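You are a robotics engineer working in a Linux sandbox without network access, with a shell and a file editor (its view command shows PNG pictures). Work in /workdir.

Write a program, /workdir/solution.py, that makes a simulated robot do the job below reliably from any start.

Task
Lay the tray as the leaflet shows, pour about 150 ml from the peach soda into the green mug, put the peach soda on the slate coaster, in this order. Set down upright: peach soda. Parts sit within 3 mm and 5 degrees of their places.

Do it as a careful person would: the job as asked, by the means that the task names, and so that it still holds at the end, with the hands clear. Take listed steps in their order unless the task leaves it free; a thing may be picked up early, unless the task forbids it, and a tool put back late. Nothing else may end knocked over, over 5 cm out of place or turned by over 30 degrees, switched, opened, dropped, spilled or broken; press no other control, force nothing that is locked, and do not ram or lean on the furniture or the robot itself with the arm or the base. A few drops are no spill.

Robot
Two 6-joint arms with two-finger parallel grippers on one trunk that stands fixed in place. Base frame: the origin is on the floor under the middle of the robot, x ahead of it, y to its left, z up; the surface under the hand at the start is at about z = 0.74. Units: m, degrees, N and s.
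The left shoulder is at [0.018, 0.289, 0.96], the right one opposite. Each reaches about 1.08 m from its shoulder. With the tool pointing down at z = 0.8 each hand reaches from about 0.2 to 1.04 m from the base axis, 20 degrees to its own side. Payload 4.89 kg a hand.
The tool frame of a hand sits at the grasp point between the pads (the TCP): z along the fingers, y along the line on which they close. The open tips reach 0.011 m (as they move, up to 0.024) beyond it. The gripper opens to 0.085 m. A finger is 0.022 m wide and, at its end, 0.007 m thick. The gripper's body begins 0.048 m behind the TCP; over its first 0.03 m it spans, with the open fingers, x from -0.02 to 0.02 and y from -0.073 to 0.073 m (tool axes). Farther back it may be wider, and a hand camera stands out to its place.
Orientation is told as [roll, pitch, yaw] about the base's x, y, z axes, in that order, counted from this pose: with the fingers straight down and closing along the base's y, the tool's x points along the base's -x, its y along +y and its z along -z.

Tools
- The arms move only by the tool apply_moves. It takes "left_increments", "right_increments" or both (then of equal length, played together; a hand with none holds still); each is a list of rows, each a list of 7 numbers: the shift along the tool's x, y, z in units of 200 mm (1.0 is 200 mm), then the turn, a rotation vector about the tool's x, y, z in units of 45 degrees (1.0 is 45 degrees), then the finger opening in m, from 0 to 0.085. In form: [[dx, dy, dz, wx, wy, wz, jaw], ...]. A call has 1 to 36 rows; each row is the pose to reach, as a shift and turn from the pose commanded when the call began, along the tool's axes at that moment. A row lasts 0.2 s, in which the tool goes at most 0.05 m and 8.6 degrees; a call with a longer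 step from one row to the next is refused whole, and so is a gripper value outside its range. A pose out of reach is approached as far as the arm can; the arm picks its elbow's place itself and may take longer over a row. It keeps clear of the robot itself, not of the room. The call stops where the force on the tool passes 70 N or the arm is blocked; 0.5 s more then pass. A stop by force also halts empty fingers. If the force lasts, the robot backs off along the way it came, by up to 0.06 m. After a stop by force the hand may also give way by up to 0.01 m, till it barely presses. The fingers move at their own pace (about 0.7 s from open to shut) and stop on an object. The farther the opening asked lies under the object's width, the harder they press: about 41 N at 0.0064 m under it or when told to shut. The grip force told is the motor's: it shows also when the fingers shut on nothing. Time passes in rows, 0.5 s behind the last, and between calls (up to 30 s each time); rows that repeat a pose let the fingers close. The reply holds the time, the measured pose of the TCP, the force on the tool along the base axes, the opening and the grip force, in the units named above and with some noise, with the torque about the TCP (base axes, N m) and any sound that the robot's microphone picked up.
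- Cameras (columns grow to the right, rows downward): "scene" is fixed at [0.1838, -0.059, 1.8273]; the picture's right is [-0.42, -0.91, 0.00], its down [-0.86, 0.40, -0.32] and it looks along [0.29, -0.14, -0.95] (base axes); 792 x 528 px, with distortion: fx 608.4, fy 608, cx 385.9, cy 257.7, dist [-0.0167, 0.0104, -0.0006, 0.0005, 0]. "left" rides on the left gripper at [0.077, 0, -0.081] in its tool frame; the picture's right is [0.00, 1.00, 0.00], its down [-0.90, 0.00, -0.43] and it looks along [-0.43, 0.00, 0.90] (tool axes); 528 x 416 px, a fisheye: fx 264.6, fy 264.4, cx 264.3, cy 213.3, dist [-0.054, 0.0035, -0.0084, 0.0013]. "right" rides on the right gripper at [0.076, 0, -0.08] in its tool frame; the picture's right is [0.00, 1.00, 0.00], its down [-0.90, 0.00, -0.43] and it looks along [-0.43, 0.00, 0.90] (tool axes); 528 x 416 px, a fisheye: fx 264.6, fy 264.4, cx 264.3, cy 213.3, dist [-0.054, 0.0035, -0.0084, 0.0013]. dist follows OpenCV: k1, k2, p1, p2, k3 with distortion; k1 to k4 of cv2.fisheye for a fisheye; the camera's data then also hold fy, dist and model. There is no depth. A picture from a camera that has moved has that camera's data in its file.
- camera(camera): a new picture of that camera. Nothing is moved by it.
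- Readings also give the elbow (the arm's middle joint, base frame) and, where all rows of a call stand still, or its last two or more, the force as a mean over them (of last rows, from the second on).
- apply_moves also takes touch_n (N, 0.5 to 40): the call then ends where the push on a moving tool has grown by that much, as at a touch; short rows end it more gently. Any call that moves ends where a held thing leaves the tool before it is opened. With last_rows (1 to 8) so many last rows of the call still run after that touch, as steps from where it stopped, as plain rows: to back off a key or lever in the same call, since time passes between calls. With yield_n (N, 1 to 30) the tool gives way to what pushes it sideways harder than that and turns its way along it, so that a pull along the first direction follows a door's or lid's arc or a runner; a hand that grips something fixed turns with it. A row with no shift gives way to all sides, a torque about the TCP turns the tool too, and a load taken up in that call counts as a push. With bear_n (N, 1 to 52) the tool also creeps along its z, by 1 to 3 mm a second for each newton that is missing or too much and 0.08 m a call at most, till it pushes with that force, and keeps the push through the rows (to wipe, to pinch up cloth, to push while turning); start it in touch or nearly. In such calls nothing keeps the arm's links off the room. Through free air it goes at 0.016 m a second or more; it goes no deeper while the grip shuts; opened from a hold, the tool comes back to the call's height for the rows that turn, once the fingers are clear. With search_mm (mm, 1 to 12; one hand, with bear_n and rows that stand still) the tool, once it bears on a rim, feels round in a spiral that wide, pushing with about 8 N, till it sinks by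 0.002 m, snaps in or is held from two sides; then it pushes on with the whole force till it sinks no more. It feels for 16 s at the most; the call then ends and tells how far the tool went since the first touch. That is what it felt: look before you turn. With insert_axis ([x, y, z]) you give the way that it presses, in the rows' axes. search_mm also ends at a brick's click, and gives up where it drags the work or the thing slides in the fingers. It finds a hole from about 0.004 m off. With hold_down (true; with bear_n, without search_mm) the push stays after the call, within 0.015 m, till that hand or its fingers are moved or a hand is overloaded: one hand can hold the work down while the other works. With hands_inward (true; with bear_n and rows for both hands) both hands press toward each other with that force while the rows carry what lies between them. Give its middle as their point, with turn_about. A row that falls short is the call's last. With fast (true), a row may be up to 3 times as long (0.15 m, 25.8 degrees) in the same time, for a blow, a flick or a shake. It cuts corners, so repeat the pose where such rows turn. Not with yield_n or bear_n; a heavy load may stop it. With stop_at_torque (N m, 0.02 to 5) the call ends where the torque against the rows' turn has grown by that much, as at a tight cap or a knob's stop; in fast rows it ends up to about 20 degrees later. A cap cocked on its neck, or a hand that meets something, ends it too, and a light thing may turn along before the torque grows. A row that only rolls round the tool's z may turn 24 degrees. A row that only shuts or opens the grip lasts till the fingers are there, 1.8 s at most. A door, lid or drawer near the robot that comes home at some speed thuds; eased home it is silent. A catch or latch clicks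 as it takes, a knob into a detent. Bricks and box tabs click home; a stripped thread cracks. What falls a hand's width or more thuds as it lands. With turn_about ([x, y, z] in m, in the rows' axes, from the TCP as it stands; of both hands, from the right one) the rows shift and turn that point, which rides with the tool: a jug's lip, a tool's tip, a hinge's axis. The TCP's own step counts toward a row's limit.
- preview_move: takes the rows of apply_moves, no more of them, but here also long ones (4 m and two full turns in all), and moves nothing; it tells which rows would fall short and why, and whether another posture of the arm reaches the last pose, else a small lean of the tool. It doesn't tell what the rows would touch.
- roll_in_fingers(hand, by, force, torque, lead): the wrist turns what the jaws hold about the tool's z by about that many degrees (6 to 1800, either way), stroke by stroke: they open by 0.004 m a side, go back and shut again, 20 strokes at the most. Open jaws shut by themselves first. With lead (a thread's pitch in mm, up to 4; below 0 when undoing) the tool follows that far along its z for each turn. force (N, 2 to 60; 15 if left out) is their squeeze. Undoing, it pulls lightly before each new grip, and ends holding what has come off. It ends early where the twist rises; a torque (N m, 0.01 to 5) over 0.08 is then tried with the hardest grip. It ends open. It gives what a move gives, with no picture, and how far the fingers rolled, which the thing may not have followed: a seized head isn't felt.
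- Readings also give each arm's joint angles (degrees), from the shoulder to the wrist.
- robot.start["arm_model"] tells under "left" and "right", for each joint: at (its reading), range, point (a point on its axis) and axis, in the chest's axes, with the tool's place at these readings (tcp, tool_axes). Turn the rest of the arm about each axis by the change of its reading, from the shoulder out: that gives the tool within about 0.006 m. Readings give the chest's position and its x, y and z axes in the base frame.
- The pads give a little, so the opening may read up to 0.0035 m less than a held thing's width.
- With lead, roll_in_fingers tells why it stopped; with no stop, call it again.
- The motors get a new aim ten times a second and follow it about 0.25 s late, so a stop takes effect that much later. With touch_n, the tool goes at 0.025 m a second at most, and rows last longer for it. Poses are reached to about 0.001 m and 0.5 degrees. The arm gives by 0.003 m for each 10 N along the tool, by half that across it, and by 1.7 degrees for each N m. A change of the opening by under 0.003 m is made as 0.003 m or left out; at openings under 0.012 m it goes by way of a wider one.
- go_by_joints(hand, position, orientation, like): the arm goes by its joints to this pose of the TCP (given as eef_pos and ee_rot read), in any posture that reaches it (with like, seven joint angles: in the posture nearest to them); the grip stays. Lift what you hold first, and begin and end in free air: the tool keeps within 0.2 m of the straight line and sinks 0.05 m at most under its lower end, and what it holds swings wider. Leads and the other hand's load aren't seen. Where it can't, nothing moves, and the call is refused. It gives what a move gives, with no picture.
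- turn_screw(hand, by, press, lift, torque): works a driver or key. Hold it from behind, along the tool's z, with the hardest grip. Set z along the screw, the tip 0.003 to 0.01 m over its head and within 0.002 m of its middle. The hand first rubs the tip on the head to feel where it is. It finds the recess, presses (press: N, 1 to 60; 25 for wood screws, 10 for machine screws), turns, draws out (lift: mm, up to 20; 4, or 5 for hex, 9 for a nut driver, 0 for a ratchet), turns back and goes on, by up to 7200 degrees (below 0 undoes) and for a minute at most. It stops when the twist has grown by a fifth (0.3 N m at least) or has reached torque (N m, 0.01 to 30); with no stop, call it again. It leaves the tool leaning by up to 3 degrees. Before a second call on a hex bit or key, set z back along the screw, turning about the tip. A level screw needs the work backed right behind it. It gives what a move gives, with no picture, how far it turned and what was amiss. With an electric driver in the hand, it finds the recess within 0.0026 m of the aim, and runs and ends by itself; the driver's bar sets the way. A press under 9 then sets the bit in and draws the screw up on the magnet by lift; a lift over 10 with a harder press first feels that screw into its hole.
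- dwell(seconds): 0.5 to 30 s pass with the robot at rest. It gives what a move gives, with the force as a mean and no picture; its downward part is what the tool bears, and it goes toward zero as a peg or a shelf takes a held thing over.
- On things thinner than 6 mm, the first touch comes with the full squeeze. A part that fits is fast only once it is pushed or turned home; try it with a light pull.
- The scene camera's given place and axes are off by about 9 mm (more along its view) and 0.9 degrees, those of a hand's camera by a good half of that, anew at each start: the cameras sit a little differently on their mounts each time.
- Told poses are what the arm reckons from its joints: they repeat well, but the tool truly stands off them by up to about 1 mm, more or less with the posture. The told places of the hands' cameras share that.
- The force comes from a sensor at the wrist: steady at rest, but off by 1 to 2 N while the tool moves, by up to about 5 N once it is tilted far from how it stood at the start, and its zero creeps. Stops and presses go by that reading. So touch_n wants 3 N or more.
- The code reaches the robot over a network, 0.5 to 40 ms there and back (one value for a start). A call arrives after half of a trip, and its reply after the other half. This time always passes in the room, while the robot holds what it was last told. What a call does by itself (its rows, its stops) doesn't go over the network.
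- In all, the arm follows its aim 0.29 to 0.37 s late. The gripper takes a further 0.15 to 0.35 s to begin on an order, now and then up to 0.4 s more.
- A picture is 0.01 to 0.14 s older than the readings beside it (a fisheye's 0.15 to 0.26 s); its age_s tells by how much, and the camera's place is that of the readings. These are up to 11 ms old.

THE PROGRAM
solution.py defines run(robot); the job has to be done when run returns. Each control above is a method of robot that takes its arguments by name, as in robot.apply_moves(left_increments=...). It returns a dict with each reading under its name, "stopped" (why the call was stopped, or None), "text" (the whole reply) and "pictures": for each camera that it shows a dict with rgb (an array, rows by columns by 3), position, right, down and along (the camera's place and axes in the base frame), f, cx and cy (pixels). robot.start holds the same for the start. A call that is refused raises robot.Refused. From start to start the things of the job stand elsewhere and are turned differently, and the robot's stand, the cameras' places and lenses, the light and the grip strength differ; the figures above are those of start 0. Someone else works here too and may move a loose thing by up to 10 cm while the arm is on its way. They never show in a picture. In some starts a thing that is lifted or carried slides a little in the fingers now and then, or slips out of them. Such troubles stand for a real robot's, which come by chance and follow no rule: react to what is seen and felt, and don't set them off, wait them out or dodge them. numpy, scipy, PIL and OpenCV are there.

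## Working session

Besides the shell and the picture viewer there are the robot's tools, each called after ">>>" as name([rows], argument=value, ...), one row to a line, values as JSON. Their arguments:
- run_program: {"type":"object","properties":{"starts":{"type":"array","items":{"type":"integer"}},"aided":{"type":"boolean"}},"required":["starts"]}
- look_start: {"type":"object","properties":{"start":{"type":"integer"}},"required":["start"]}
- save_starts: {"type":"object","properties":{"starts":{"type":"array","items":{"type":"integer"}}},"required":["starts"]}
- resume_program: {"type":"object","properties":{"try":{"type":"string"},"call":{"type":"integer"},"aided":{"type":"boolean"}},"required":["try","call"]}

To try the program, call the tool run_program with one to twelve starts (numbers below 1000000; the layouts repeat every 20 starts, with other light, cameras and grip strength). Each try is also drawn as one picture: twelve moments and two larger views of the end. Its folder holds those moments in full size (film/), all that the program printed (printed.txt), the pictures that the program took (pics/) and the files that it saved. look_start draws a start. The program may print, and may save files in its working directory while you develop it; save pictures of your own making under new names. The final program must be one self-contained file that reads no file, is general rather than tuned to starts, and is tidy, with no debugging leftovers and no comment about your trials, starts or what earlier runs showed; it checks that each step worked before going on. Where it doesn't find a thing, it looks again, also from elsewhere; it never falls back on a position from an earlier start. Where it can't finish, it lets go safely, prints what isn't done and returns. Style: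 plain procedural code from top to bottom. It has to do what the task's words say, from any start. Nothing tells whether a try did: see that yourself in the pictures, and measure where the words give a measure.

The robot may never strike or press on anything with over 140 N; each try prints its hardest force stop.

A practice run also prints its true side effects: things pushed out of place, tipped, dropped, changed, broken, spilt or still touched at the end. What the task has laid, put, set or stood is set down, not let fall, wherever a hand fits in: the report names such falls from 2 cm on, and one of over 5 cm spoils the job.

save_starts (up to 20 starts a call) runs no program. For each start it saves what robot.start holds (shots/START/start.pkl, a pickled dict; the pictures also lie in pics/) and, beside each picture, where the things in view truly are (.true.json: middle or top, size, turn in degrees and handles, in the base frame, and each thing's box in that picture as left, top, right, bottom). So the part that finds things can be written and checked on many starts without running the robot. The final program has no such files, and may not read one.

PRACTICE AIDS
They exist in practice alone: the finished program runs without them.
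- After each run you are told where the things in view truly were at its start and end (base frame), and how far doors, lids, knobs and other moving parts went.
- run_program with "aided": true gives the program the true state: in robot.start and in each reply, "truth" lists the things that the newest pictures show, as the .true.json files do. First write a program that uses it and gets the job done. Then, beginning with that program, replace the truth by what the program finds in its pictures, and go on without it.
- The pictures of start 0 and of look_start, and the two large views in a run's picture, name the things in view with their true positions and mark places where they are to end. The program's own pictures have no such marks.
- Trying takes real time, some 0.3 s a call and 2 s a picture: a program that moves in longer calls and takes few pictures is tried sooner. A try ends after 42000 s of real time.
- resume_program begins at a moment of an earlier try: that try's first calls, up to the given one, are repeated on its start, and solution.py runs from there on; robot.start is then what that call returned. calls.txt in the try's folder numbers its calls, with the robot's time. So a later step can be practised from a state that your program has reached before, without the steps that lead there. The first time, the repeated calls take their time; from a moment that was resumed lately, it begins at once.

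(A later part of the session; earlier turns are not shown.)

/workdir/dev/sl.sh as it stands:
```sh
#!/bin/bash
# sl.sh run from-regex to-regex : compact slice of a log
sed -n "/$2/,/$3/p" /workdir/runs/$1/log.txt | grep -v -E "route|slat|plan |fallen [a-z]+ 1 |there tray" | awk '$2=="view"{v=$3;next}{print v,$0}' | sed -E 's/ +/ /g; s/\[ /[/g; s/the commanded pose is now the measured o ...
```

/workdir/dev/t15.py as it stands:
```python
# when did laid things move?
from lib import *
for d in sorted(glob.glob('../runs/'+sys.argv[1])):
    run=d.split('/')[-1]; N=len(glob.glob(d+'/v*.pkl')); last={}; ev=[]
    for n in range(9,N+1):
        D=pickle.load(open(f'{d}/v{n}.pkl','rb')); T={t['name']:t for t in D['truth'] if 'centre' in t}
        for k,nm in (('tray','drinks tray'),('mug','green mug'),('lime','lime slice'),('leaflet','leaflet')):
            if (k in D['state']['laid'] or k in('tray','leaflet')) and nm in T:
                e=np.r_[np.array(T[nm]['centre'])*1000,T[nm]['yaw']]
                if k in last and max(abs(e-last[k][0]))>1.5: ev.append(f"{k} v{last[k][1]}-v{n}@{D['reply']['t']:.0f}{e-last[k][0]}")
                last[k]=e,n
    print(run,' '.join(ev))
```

>>> run_program(starts=[110,111,112,113,114,115,116,117,118,119], aided=true)

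```text
start 110: the program ran to its end; ended at 786 s after 343 calls; force stops 0; side effects: none; picture: runs/018_start110/film.png
truly, at the start (base frame, m): cork saucer middle [0.369, 0.151, 0.748], turned 154.0 degrees; cork saucer middle [0.347, -0.059, 0.748], turned -174.0 degrees; green mug middle [0.387, 0.266, 0.784], turned -2.0 degrees; lime slice middle [0.374, 0.364, 0.78], turned 36.0 degrees; olive pot middle [0.476, -0.429, 0.765], turned 44.0 degrees; olive pot lid middle [0.579, -0.257, 0.756], turned 28.0 degrees; steel straw middle [0.671, 0.245, 0.826], turned -73.0 degrees; stirrer middle [0.643, 0.341, 0.816], turned -73.0 degrees; olive pick middle [0.657, 0.293, 0.792], turned -73.0 degrees; peach soda middle [0.477, -0.317, 0.847], turned -68.0 degrees; slate coaster top [0.619, -0.387, 0.748], turned -69.0 degrees
truly, at the end (base frame, m): cork saucer middle [0.522, 0.073, 0.757], turned 124.0 degrees; cork saucer middle [0.523, -0.072, 0.757], turned -159.0 degrees; green mug middle [0.522, 0.091, 0.797], turned 89.0 degrees; lime slice middle [0.571, 0.014, 0.758], turned 108.0 degrees; olive pot middle [0.523, -0.072, 0.778], turned 15.0 degrees; olive pot lid middle [0.523, -0.073, 0.811], turned 108.0 degrees; steel straw middle [0.601, 0.13, 0.835], turned -1.0 degrees; stirrer middle [0.601, -0.001, 0.826], turned -161.0 degrees; olive pick middle [0.601, -0.13, 0.802], turned 125.0 degrees; peach soda middle [0.477, -0.317, 0.847], turned -68.0 degrees; slate coaster top [0.619, -0.387, 0.748], turned -69.0 degrees; bottle cap middle [0.363, -0.464, 0.748], turned 174.0 degrees
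drops ['straw', 'stirrer', 'pick']
The straw slipped out of the fingers.
The stirrer slipped out of the fingers.
The stirrer slipped out of the fingers.
The pick slipped out of the fingers.
Stopped, as the lime was not found. Not done: check the tray, pour the soda, put the bottle on the coaster, the last check.

start 111: the program ran to its end; ended at 706 s after 300 calls; force stops 0; side effects: none; picture: runs/018_start111/film.png
truly, at the start (base frame, m): cork saucer middle [0.562, 0.313, 0.748], turned 47.0 degrees; cork saucer middle [0.462, -0.203, 0.748], turned 170.0 degrees; green mug middle [0.866, 0.396, 0.784], turned 60.0 degrees; lime slice middle [0.475, 0.493, 0.78], turned -29.0 degrees; olive pot middle [0.654, -0.227, 0.765], turned -43.0 degrees; olive pot lid middle [0.511, -0.412, 0.756], turned -64.0 degrees; steel straw middle [0.66, 0.3, 0.826], turned -91.0 degrees; stirrer middle [0.662, 0.4, 0.816], turned -91.0 degrees; olive pick middle [0.661, 0.35, 0.792], turned -91.0 degrees; peach soda middle [0.467, 0.07, 0.847], turned -53.0 degrees; slate coaster top [0.691, -0.359, 0.748], turned 162.0 degrees; garnish dish middle [0.506, 0.476, 0.76], turned -119.0 degrees; straw block middle [0.661, 0.35, 0.758], turned -91.0 degrees; drinks tray middle [0.64, 0.05, 0.76], turned -90.0 degrees
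truly, at the end (base frame, m): cork saucer middle [0.623, 0.122, 0.757], turned 18.0 degrees; cork saucer middle [0.623, -0.022, 0.757], turned -175.0 degrees; green mug middle [0.622, 0.14, 0.797], turned 90.0 degrees; lime slice middle [0.656, 0.122, 0.841], turned 0.0 degrees; olive pot middle [0.622, -0.022, 0.778], turned -22.0 degrees; olive pot lid middle [0.623, -0.023, 0.811], turned -21.0 degrees; steel straw middle [0.701, 0.18, 0.835], turned 15.0 degrees; stirrer middle [0.701, 0.05, 0.826], turned -14.0 degrees; olive pick middle [0.462, -0.202, 0.746], turned 137.0 degrees; peach soda middle [0.692, -0.359, 0.855], turned -101.0 degrees; slate coaster top [0.691, -0.359, 0.748], turned 162.0 degrees
drops ['straw', 'stirrer', 'pick']
The straw slipped out of the fingers.
The stirrer slipped out of the fingers.
The pick slipped out of the fingers.
FAILED pick the left hand did not get where it was sent (out of reach)
About 150 ml are in the mug.
The tray is laid, the soda is poured and the bottle stands on the coaster.

start 112: the program ran to its end; ended at 944 s after 388 calls; force stops 0; side effects: none; picture: runs/018_start112/film.png
truly, at the start (base frame, m): cork saucer middle [0.622, 0.634, 0.748], turned -175.0 degrees; cork saucer middle [0.508, 0.143, 0.748], turned -69.0 degrees; green mug middle [0.667, 0.407, 0.784], turned 138.0 degrees; lime slice middle [0.484, 0.477, 0.78], turned -24.0 degrees; olive pot middle [0.491, -0.096, 0.765], turned 96.0 degrees; olive pot lid middle [0.702, -0.065, 0.756], turned 101.0 degrees; steel straw middle [0.878, 0.391, 0.826], turned -94.0 degrees; stirrer middle [0.886, 0.491, 0.816], turned -94.0 degrees; olive pick middle [0.882, 0.441, 0.792], turned -94.0 degrees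; peach soda middle [0.543, -0.282, 0.847], turned 59.0 degrees; slate coaster top [0.704, -0.236, 0.748], turned -56.0 degrees; garnish dish middle [0.517, 0.463, 0.76], turned -114.0 degrees; slate coaster middle [0.704, -0.236, 0.744], turned -56.0 degrees
truly, at the end (base frame, m): cork saucer middle [0.674, 0.223, 0.757], turned -175.0 degrees; cork saucer middle [0.673, 0.079, 0.757], turned -83.0 degrees; green mug middle [0.673, 0.24, 0.797], turned 91.0 degrees; lime slice middle [0.709, 0.223, 0.841], turned 0.0 degrees; olive pot middle [0.674, 0.078, 0.778], turned 103.0 degrees; olive pot lid middle [0.674, 0.078, 0.811], turned 171.0 degrees; steel straw middle [0.751, 0.281, 0.835], turned 35.0 degrees; stirrer middle [0.737, 0.142, 0.842], turned 156.0 degrees; olive pick middle [0.751, 0.021, 0.801], turned 12.0 degrees; peach soda middle [0.705, -0.235, 0.855], turned 73.0 degrees; slate coaster top [0.704, -0.236, 0.748], turned -56.0 degrees; short slat middle [0.495, -0.89, 0.765], turned -90.0 degrees; short slat middle [0.555, -0.89, 0.765], turned -90.0 degrees; garnish dish middle [0.517, 0.463, 0.76], turned -114.0 degrees
drops ['straw', 'stirrer', 'pick']
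The straw slipped out of the fingers.
The stirrer slipped out of the fingers.
FAILED stirrer the stirrer was not found
The pick slipped out of the fingers.
The pick slipped out of the fingers.
About 150 ml are in the mug.
The tray is laid, the soda is poured and the bottle stands on the coaster.

start 113: the program ran to its end; ended at 626 s after 297 calls; force stops 0; side effects: none; picture: runs/018_start113/film.png
truly, at the start (base frame, m): cork saucer middle [0.497, 0.312, 0.748], turned 175.0 degrees; cork saucer middle [0.455, -0.049, 0.748], turned -4.0 degrees; green mug middle [0.625, 0.389, 0.784], turned 76.0 degrees; lime slice middle [0.469, 0.423, 0.78], turned 21.0 degrees; olive pot middle [0.593, -0.193, 0.765], turned -171.0 degrees; olive pot lid middle [0.771, -0.246, 0.756], turned -90.0 degrees; steel straw middle [0.745, 0.293, 0.826], turned -87.0 degrees; stirrer middle [0.74, 0.393, 0.816], turned -87.0 degrees; olive pick middle [0.743, 0.343, 0.792], turned -87.0 degrees; peach soda middle [0.546, -0.37, 0.847], turned -175.0 degrees; slate coaster top [0.704, -0.364, 0.748], turned -96.0 degrees; straw block middle [0.742, 0.343, 0.758], turned -87.0 degrees; garnish dish middle [0.502, 0.436, 0.76], turned -69.0 degrees; leaflet middle [0.884, 0.159, 0.873], turned -90.0 degrees
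truly, at the end (base frame, m): cork saucer middle [0.623, 0.122, 0.757], turned 101.0 degrees; cork saucer middle [0.623, -0.022, 0.757], turned 7.0 degrees; green mug middle [0.622, 0.139, 0.797], turned 90.0 degrees; lime slice middle [0.657, 0.122, 0.841], turned 0.0 degrees; olive pot middle [0.623, -0.022, 0.778], turned -156.0 degrees; olive pot lid middle [0.624, -0.022, 0.811], turned -71.0 degrees; steel straw middle [0.701, 0.18, 0.835], turned -104.0 degrees; stirrer middle [0.701, 0.049, 0.825], turned -177.0 degrees; olive pick middle [0.701, -0.08, 0.801], turned -123.0 degrees; peach soda middle [0.705, -0.365, 0.855], turned -158.0 degrees; slate coaster top [0.704, -0.364, 0.748], turned -96.0 degrees
drops ['straw', 'stirrer', 'pick']
The straw slipped out of the fingers.
The stirrer slipped out of the fingers.
The pick slipped out of the fingers.
About 150 ml are in the mug.
The tray is laid, the soda is poured and the bottle stands on the coaster.

start 114: the program ran to its end; ended at 802 s after 379 calls; force stops 0; side effects: none; picture: runs/018_start114/film.png
truly, at the start (base frame, m): cork saucer middle [0.473, 0.14, 0.748], turned 52.0 degrees; cork saucer middle [0.477, -0.255, 0.748], turned 17.0 degrees; green mug middle [0.642, 0.314, 0.784], turned 107.0 degrees; lime slice middle [0.438, 0.402, 0.78], turned -1.0 degrees; olive pot middle [0.583, -0.251, 0.765], turned -121.0 degrees; olive pot lid middle [0.775, -0.222, 0.756], turned 139.0 degrees; steel straw middle [0.755, 0.25, 0.826], turned -117.0 degrees; stirrer middle [0.8, 0.339, 0.816], turned -117.0 degrees; olive pick middle [0.777, 0.295, 0.792], turned -117.0 degrees; peach soda middle [0.462, -0.409, 0.847], turned -12.0 degrees; slate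 coaster top [0.713, -0.381, 0.748], turned 101.0 degrees; drinks tray middle [0.64, 0.0, 0.76], turned -90.0 degrees
truly, at the end (base frame, m): cork saucer middle [0.622, 0.07, 0.757], turned 37.0 degrees; cork saucer middle [0.623, -0.071, 0.757], turned 17.0 degrees; green mug middle [0.621, 0.085, 0.797], turned 92.0 degrees; lime slice middle [0.666, 0.018, 0.758], turned 84.0 degrees; olive pot middle [0.623, -0.072, 0.778], turned -112.0 degrees; olive pot lid middle [0.624, -0.073, 0.811], turned 162.0 degrees; steel straw middle [0.701, 0.13, 0.835], turned -135.0 degrees; stirrer middle [0.438, -0.19, 0.747], turned -28.0 degrees; olive pick middle [0.703, -0.131, 0.802], turned 83.0 degrees; peach soda middle [0.473, -0.392, 0.847], turned -17.0 degrees; slate coaster top [0.713, -0.381, 0.748], turned 101.0 degrees; bottle cap middle [0.465, -0.494, 0.748], turned 163.0 degrees
drops ['straw', 'stirrer', 'pick']
The straw slipped out of the fingers.
The stirrer slipped out of the fingers.
FAILED stirrer the left hand did not get where it was sent (out of reach)
The pick slipped out of the fingers.
About 150 ml are in the mug.
Stopped, as the bottle does not go into its place. Not done: put the bottle on the coaster, the last check.

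start 115: the program ran to its end; ended at 931 s after 409 calls; force stops 0; side effects: sv pick on the floor; picture: runs/018_start115/film.png
truly, at the start (base frame, m): cork saucer middle [0.561, 0.116, 0.748], turned 70.0 degrees; cork saucer middle [0.573, -0.213, 0.748], turned -1.0 degrees; green mug middle [0.693, 0.273, 0.784], turned 151.0 degrees; lime slice middle [0.52, 0.354, 0.78], turned -9.0 degrees; olive pot middle [0.546, -0.368, 0.765], turned 10.0 degrees; olive pot lid middle [0.839, -0.222, 0.756], turned -149.0 degrees; steel straw middle [0.857, 0.214, 0.826], turned -59.0 degrees; stirrer middle [0.805, 0.3, 0.816], turned -59.0 degrees; olive pick middle [0.831, 0.257, 0.792], turned -59.0 degrees; peach soda middle [0.775, -0.458, 0.847], turned -81.0 degrees; slate coaster top [0.688, -0.279, 0.748], turned -93.0 degrees; slate coaster middle [0.688, -0.279, 0.744], turned -93.0 degrees
truly, at the end (base frame, m): cork saucer middle [0.724, 0.073, 0.757], turned 70.0 degrees; cork saucer middle [0.723, -0.072, 0.757], turned -1.0 degrees; green mug middle [0.724, 0.09, 0.797], turned 91.0 degrees; lime slice middle [0.758, 0.073, 0.841], turned 0.0 degrees; olive pot middle [0.723, -0.072, 0.778], turned 50.0 degrees; olive pot lid middle [0.724, -0.072, 0.811], turned -75.0 degrees; steel straw middle [0.801, 0.13, 0.835], turned 30.0 degrees; stirrer middle [0.801, 0.0, 0.826], turned -162.0 degrees; olive pick middle [0.491, 0.086, 0.006], turned 50.0 degrees; peach soda middle [0.689, -0.279, 0.855], turned -75.0 degrees; slate coaster top [0.688, -0.279, 0.748], turned -93.0 degrees
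drops ['straw', 'stirrer', 'pick']
The lid slipped out of the fingers.
The straw slipped out of the fingers.
The stirrer slipped out of the fingers.
The stirrer slipped out of the fingers.
The pick slipped out of the fingers.
FAILED pick the pick was not found
About 150 ml are in the mug.
The tray is laid, the soda is poured and the bottle stands on the coaster.

start 116: the program ran to its end; ended at 890 s after 414 calls; force stops 0; side effects: none; picture: runs/018_start116/film.png
truly, at the start (base frame, m): cork saucer middle [0.743, 0.361, 0.748], turned -4.0 degrees; cork saucer middle [0.509, 0.089, 0.748], turned -167.0 degrees; green mug middle [0.711, 0.545, 0.784], turned -135.0 degrees; lime slice middle [0.468, 0.454, 0.78], turned -10.0 degrees; olive pot middle [0.647, -0.188, 0.765], turned 144.0 degrees; olive pot lid middle [0.746, -0.166, 0.756], turned 71.0 degrees; steel straw middle [0.849, 0.364, 0.826], turned -105.0 degrees; stirrer middle [0.875, 0.461, 0.816], turned -105.0 degrees; olive pick middle [0.862, 0.413, 0.792], turned -105.0 degrees; peach soda middle [0.635, -0.333, 0.847], turned -170.0 degrees; slate coaster top [0.84, -0.301, 0.748], turned -87.0 degrees; garnish dish middle [0.503, 0.448, 0.76], turned -100.0 degrees
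truly, at the end (base frame, m): cork saucer middle [0.672, 0.172, 0.757], turned -50.0 degrees; cork saucer middle [0.674, 0.028, 0.757], turned -179.0 degrees; green mug middle [0.67, 0.188, 0.797], turned 88.0 degrees; lime slice middle [0.662, 0.171, 0.784], turned 178.0 degrees; olive pot middle [0.674, 0.028, 0.778], turned 144.0 degrees; olive pot lid middle [0.675, 0.028, 0.811], turned 72.0 degrees; steel straw middle [0.752, 0.23, 0.835], turned 3.0 degrees; stirrer middle [0.75, 0.099, 0.825], turned 170.0 degrees; olive pick middle [0.75, -0.029, 0.802], turned 120.0 degrees; peach soda middle [0.635, -0.333, 0.847], turned -170.0 degrees; slate coaster top [0.84, -0.301, 0.748], turned -87.0 degrees; short slat middle [0.495, -0.94, 0.765], turned -90.0 degrees
drops ['straw', 'stirrer', 'pick']
The straw slipped out of the fingers.
The straw slipped out of the fingers.
The stirrer slipped out of the fingers.
The pick slipped out of the fingers.
Stopped, as the lime could not be seen from close by. Not done: check the tray, pour the soda, put the bottle on the coaster, the last check.

start 117: the program ran to its end; ended at 816 s after 347 calls; force stops 0; side effects: none; picture: runs/018_start117/film.png
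truly, at the start (base frame, m): cork saucer middle [0.729, 0.447, 0.748], turned 86.0 degrees; cork saucer middle [0.518, -0.159, 0.748], turned 135.0 degrees; green mug middle [0.555, 0.332, 0.784], turned 98.0 degrees; lime slice middle [0.491, 0.473, 0.78], turned 15.0 degrees; olive pot middle [0.522, 0.011, 0.765], turned -83.0 degrees; olive pot lid middle [0.846, -0.24, 0.756], turned -6.0 degrees; steel straw middle [0.852, 0.284, 0.826], turned -78.0 degrees; stirrer middle [0.831, 0.381, 0.816], turned -78.0 degrees; olive pick middle [0.841, 0.332, 0.792], turned -78.0 degrees; peach soda middle [0.711, -0.184, 0.847], turned 114.0 degrees; slate coaster top [0.692, -0.333, 0.748], turned -86.0 degrees; garnish dish middle [0.525, 0.482, 0.76], turned -75.0 degrees
truly, at the end (base frame, m): cork saucer middle [0.673, 0.172, 0.757], turned 41.0 degrees; cork saucer middle [0.672, 0.028, 0.757], turned 150.0 degrees; green mug middle [0.673, 0.19, 0.797], turned 90.0 degrees; lime slice middle [0.708, 0.172, 0.841], turned 0.0 degrees; olive pot middle [0.673, 0.027, 0.778], turned -84.0 degrees; olive pot lid middle [0.673, 0.027, 0.811], turned 20.0 degrees; steel straw middle [0.751, 0.23, 0.835], turned -60.0 degrees; stirrer middle [0.751, 0.099, 0.825], turned 108.0 degrees; olive pick middle [0.751, -0.031, 0.802], turned 4.0 degrees; peach soda middle [0.692, -0.333, 0.855], turned 100.0 degrees; slate coaster top [0.692, -0.333, 0.748], turned -86.0 degrees; short slat middle [0.495, -0.94, 0.765], turned -90.0 degrees; garnish dish middle [0.525, 0.482, 0.76], turned -75.0 degrees
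drops ['straw', 'stirrer', 'pick']
The straw slipped out of the fingers.
The straw slipped out of the fingers.
The stirrer slipped out of the fingers.
The pick slipped out of the fingers.
About 150 ml are in the mug.
The tray is laid, the soda is poured and the bottle stands on the coaster.

start 118: the program ran to its end; ended at 676 s after 307 calls; force stops 0; side effects: none; picture: runs/018_start118/film.png
truly, at the start (base frame, m): cork saucer middle [0.47, 0.184, 0.748], turned -139.0 degrees; cork saucer middle [0.468, -0.099, 0.748], turned -115.0 degrees; green mug middle [0.651, 0.237, 0.784], turned 100.0 degrees; lime slice middle [0.44, 0.38, 0.78], turned -10.0 degrees; olive pot middle [0.52, -0.261, 0.765], turned 139.0 degrees; olive pot lid middle [0.752, -0.289, 0.756], turned -133.0 degrees; steel straw middle [0.844, 0.238, 0.826], turned -79.0 degrees; stirrer middle [0.826, 0.336, 0.816], turned -79.0 degrees; olive pick middle [0.835, 0.287, 0.792], turned -79.0 degrees; peach soda middle [0.547, -0.392, 0.847], turned 88.0 degrees; slate coaster top [0.679, -0.414, 0.748], turned -100.0 degrees; garnish dish middle [0.475, 0.374, 0.76], turned -100.0 degrees; slate coaster middle [0.679, -0.414, 0.744], turned -100.0 degrees; straw block middle [0.835, 0.287, 0.758], turned -79.0 degrees
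truly, at the end (base frame, m): cork saucer middle [0.624, 0.072, 0.757], turned -156.0 degrees; cork saucer middle [0.623, -0.073, 0.757], turned -114.0 degrees; green mug middle [0.624, 0.09, 0.797], turned 90.0 degrees; lime slice middle [0.659, 0.072, 0.841], turned 0.0 degrees; olive pot middle [0.624, -0.072, 0.778], turned -154.0 degrees; olive pot lid middle [0.625, -0.071, 0.811], turned -97.0 degrees; steel straw middle [0.701, 0.129, 0.835], turned -12.0 degrees; stirrer middle [0.869, -0.007, 0.747], turned 177.0 degrees; olive pick middle [0.7, -0.13, 0.801], turned -12.0 degrees; peach soda middle [0.68, -0.414, 0.855], turned 109.0 degrees; slate coaster top [0.679, -0.414, 0.748], turned -100.0 degrees; bottle cap middle [0.443, -0.483, 0.748], turned 180.0 degrees
drops ['straw', 'stirrer', 'pick']
The pot slipped out of the fingers.
The lid slipped out of the fingers.
The straw slipped out of the fingers.
The stirrer slipped out of the fingers.
FAILED stirrer the stirrer lies where no hand can take it
The pick slipped out of the fingers.
About 150 ml are in the mug.
The tray is laid, the soda is poured and the bottle stands on the coaster.

start 119: the program ran to its end; ended at 1049 s after 458 calls; force stops 0; side effects: none; picture: runs/018_start119/film.png
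truly, at the start (base frame, m): cork saucer middle [0.533, 0.249, 0.748], turned -64.0 degrees; cork saucer middle [0.625, -0.181, 0.748], turned -91.0 degrees; green mug middle [0.67, 0.345, 0.784], turned -3.0 degrees; lime slice middle [0.509, 0.447, 0.78], turned 4.0 degrees; olive pot middle [0.483, -0.068, 0.765], turned -74.0 degrees; olive pot lid middle [0.753, -0.123, 0.756], turned -112.0 degrees; steel straw middle [0.838, 0.379, 0.826], turned -88.0 degrees; stirrer middle [0.834, 0.479, 0.816], turned -88.0 degrees; olive pick middle [0.836, 0.429, 0.792], turned -88.0 degrees; peach soda middle [0.477, -0.263, 0.847], turned -98.0 degrees; slate coaster top [0.818, -0.287, 0.748], turned -148.0 degrees
truly, at the end (base frame, m): cork saucer middle [0.682, 0.171, 0.757], turned -98.0 degrees; cork saucer middle [0.679, 0.027, 0.757], turned -90.0 degrees; green mug middle [0.686, 0.188, 0.797], turned 82.0 degrees; lime slice middle [0.718, 0.168, 0.841], turned -2.0 degrees; olive pot middle [0.681, 0.028, 0.778], turned -108.0 degrees; olive pot lid middle [0.68, 0.027, 0.815], turned -140.0 degrees; steel straw middle [0.763, 0.226, 0.835], turned 101.0 degrees; stirrer middle [0.758, 0.095, 0.825], turned 144.0 degrees; olive pick middle [0.754, -0.034, 0.801], turned -154.0 degrees; peach soda middle [0.817, -0.283, 0.855], turned -174.0 degrees; slate coaster top [0.818, -0.287, 0.748], turned -148.0 degrees; short slat middle [0.495, -0.94, 0.765], turned -90.0 degrees
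drops ['straw', 'stirrer', 'pick']
The pot slipped out of the fingers.
The straw slipped out of the fingers.
The stirrer slipped out of the fingers.
The pick slipped out of the fingers.
The pick slipped out of the fingers.
About 150 ml are in the mug.
The tray is laid, the soda is poured and the bottle stands on the coaster.
```

```bash
cd /workdir/dev; OMP_NUM_THREADS=1 python3 t15.py '018*' | sed 's/  */ /g'; for r in 111 114; do grep -B2 "FAILED.*out of reach" ../runs/018_start$r/log.txt | cut -c1-330; done; ./sl.sh 018_start114 "plan bottle" "END" 135 | grep -v " tilt [0-9.]* real" | head -24
```

```text
018_start110 lime v36-v37@257[ 0. -6. 0. -22.] lime v40-v41@311[ 14. -54. -83. 130.]
018_start111 
018_start112 
018_start113 
018_start114 lime v38-v39@282[ 9. -54. -83. 84.] mug v77-v78@670[-1. -4. 0. 2.]
018_start115 
018_start116 lime v38-v39@302[-9. -3. 15. 0.] mug v109-v110@746[-4. -1. 0. -2.]
018_start117 
018_start118 
018_start119 tray v84-v85@687[ 7. -2. 0. -2.] mug v84-v85@687[12. -2. 0. -7.] lime v84-v85@687[10. -5. 0. 0.]
 635.4   route left 3 z 1.097 to [ 440.7 -240.7  850.1 -120.6  -42.6   -0. ]
 641.5   move left off [-20.   42.6 247.3] F [-1.   2.9 -2.1]  !!left hand out of reach, approached as far as the arm can: row 1 (row 1: the arm would meet the other arm; short by 0.007 m and 1.0 degrees)
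 641.5 !!FAILED pick the left hand did not get where it was sent (out of reach)
 452.4   route left 3 z 1.097 to [ 405.1 -249.9  850.1 -119.4  -42.8   -0. ]
 458.6   move left off [-19.5  87.7 247.6] F [ 0.5 -0.7  1.1]  !!left hand out of reach, approached as far as the arm can: row 1 (row 1: the arm would meet the other arm; short by 0.049 m and 8.0 degrees)
 458.6 !!FAILED stirrer the left hand did not get where it was sent (out of reach)
v71 628.4 there bottle q 0.80 [461.6 -410.9 847.5] tilt 0.0 yaw -2.3 | err [-0.4 -1.9 0.5] ttilt 0
v72 630.2 there bottle q 0.83 [461.4 -410.9 847.9] tilt 0.0 yaw -2.3 | err [-0.6 -1.9 0.9] ttilt 0
v72 634.6 move right off [-0.5 -0.5 0.1] F [-0.7 -0.5 0.3] 
v72 638.2 jaw right 51.0 58.0 N 18.6
v73 651.7 there mug q 0.90 [622.7 90.4 797.3] tilt 0.0 yaw 90.6 | err [0.7 1.4 0.3] ttilt 0 tyaw 90.0
v74 651.7 load bottle q 0.38 d [0. 0. 0.] [573.9 20. 964.7] tilt 0.3 yaw 50.1 | err [-1.1 -2. 21.7] ttilt 1
v75 654.9 load bottle q 0.44 d [0. 0. 0.] [554.8 -1.7 864.4] tilt 54.8 yaw 49.4 | err [10.8 12.3 14.4] ttilt 53
v75 656.2 !!SLID bottle [3.6 -0.4 -0.4] ttilt 38
v78 670.2 !!MOVED green mug [622. 89. 797.] [0.621, 0.085, 0.797] 0
v78 670.2 load bottle q 0.31 d [0. 0. 0.] [714.1 -381.1 882.5] tilt 0.7 yaw -0.1 | err [-0.9 -0.1 24.5] ttilt 15
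v78 670.2 there coaster q 0.53 [716.2 -381.2 744. ] tilt 0.0 yaw 11.2 | err [3.2 -0.2 0. ] ttilt 0
v78 671.8 move right off [0.6 0.8 22.4] F [0.6 2.9 -1.2] TOUCH 
v78 672.9 move right off [0.6 -0. 35.6] F [0.4 3. -3.5] TOUCH 
v78 675.6 move right off [-0.5 0.3 35.4] F [-0.2 2. -4.6] TOUCH 
v78 678.3 move right off [0.9 -0.1 35.5] F [0. 2.2 -4.9] TOUCH 
v78 681.0 move right off [-0.3 0.1 35.4] F [0.5 2.4 -3.9] TOUCH 
v78 683.6 move right off [0.4 -0.2 35.4] F [-0.2 2.2 -5.1] TOUCH 
v78 686.3 move right off [0.2 -0.3 35.5] F [0.2 2.4 -4.4] TOUCH 
v78 689.0 move right off [-0.2 -0.1 35.3] F [0.2 2.4 -4.8] TOUCH 
v78 691.6 move right off [-0.1 -0.3 35.4] F [-0.1 2.7 -5.1] TOUCH 
v78 691.6 !!lower failed [3.1 0.9 27.4] [-0. 64.6 0. ]
v79 695.1 load bottle q 0.27 d [0. 0. 0.] [712.6 -380.9 882.3] tilt 0.5 yaw 0.0 | err [-1.4 0.1 24.3] ttilt 15
v79 695.1 there coaster q 0.63 [715.4 -381. 744. ] tilt 0.0 yaw 10.9 | err [2.4 -0. 0. ] ttilt 0
v79 696.8 move right off [0. -0. 22.3] F [0.8 1.9 0.1] TOUCH 
```

```bash
cd /workdir/dev; wc -l p*.py; ls /workdir /workdir/runs 2>/dev/null | head -60
```

```text
  184 p1_base.py
   67 p2_cam.py
  159 p3_edges.py
  300 p4_find.py
  191 p5_arm.py
  134 p6_look.py
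  516 p7_lay.py
  125 p8_pour.py
   51 p9_run.py
   11 pm.py
 1738 total
/workdir:
__pycache__
dev
pics
runs
shots
solution.py
start0

/workdir/runs:
002_start0
003_start0
004_start0
005_start21
005_start22
005_start23
005_start24
005_start25
005_start26
005_start27
005_start28
005_start29
005_start30
005_start31
005_start32
006_start33
006_start34
006_start35
006_start36
006_start37
006_start38
006_start39
006_start40
007_start0
008_start0
009_start41
009_start42
009_start43
009_start44
009_start45
009_start46
009_start47
009_start48
010_start41
010_start43
010_start46
010_start47
011_start41
011_start43
011_start47
012_start41
012_start46
012_start47
013_start49
013_start50
013_start51
013_start52
013_start53
013_start54
013_start55
```

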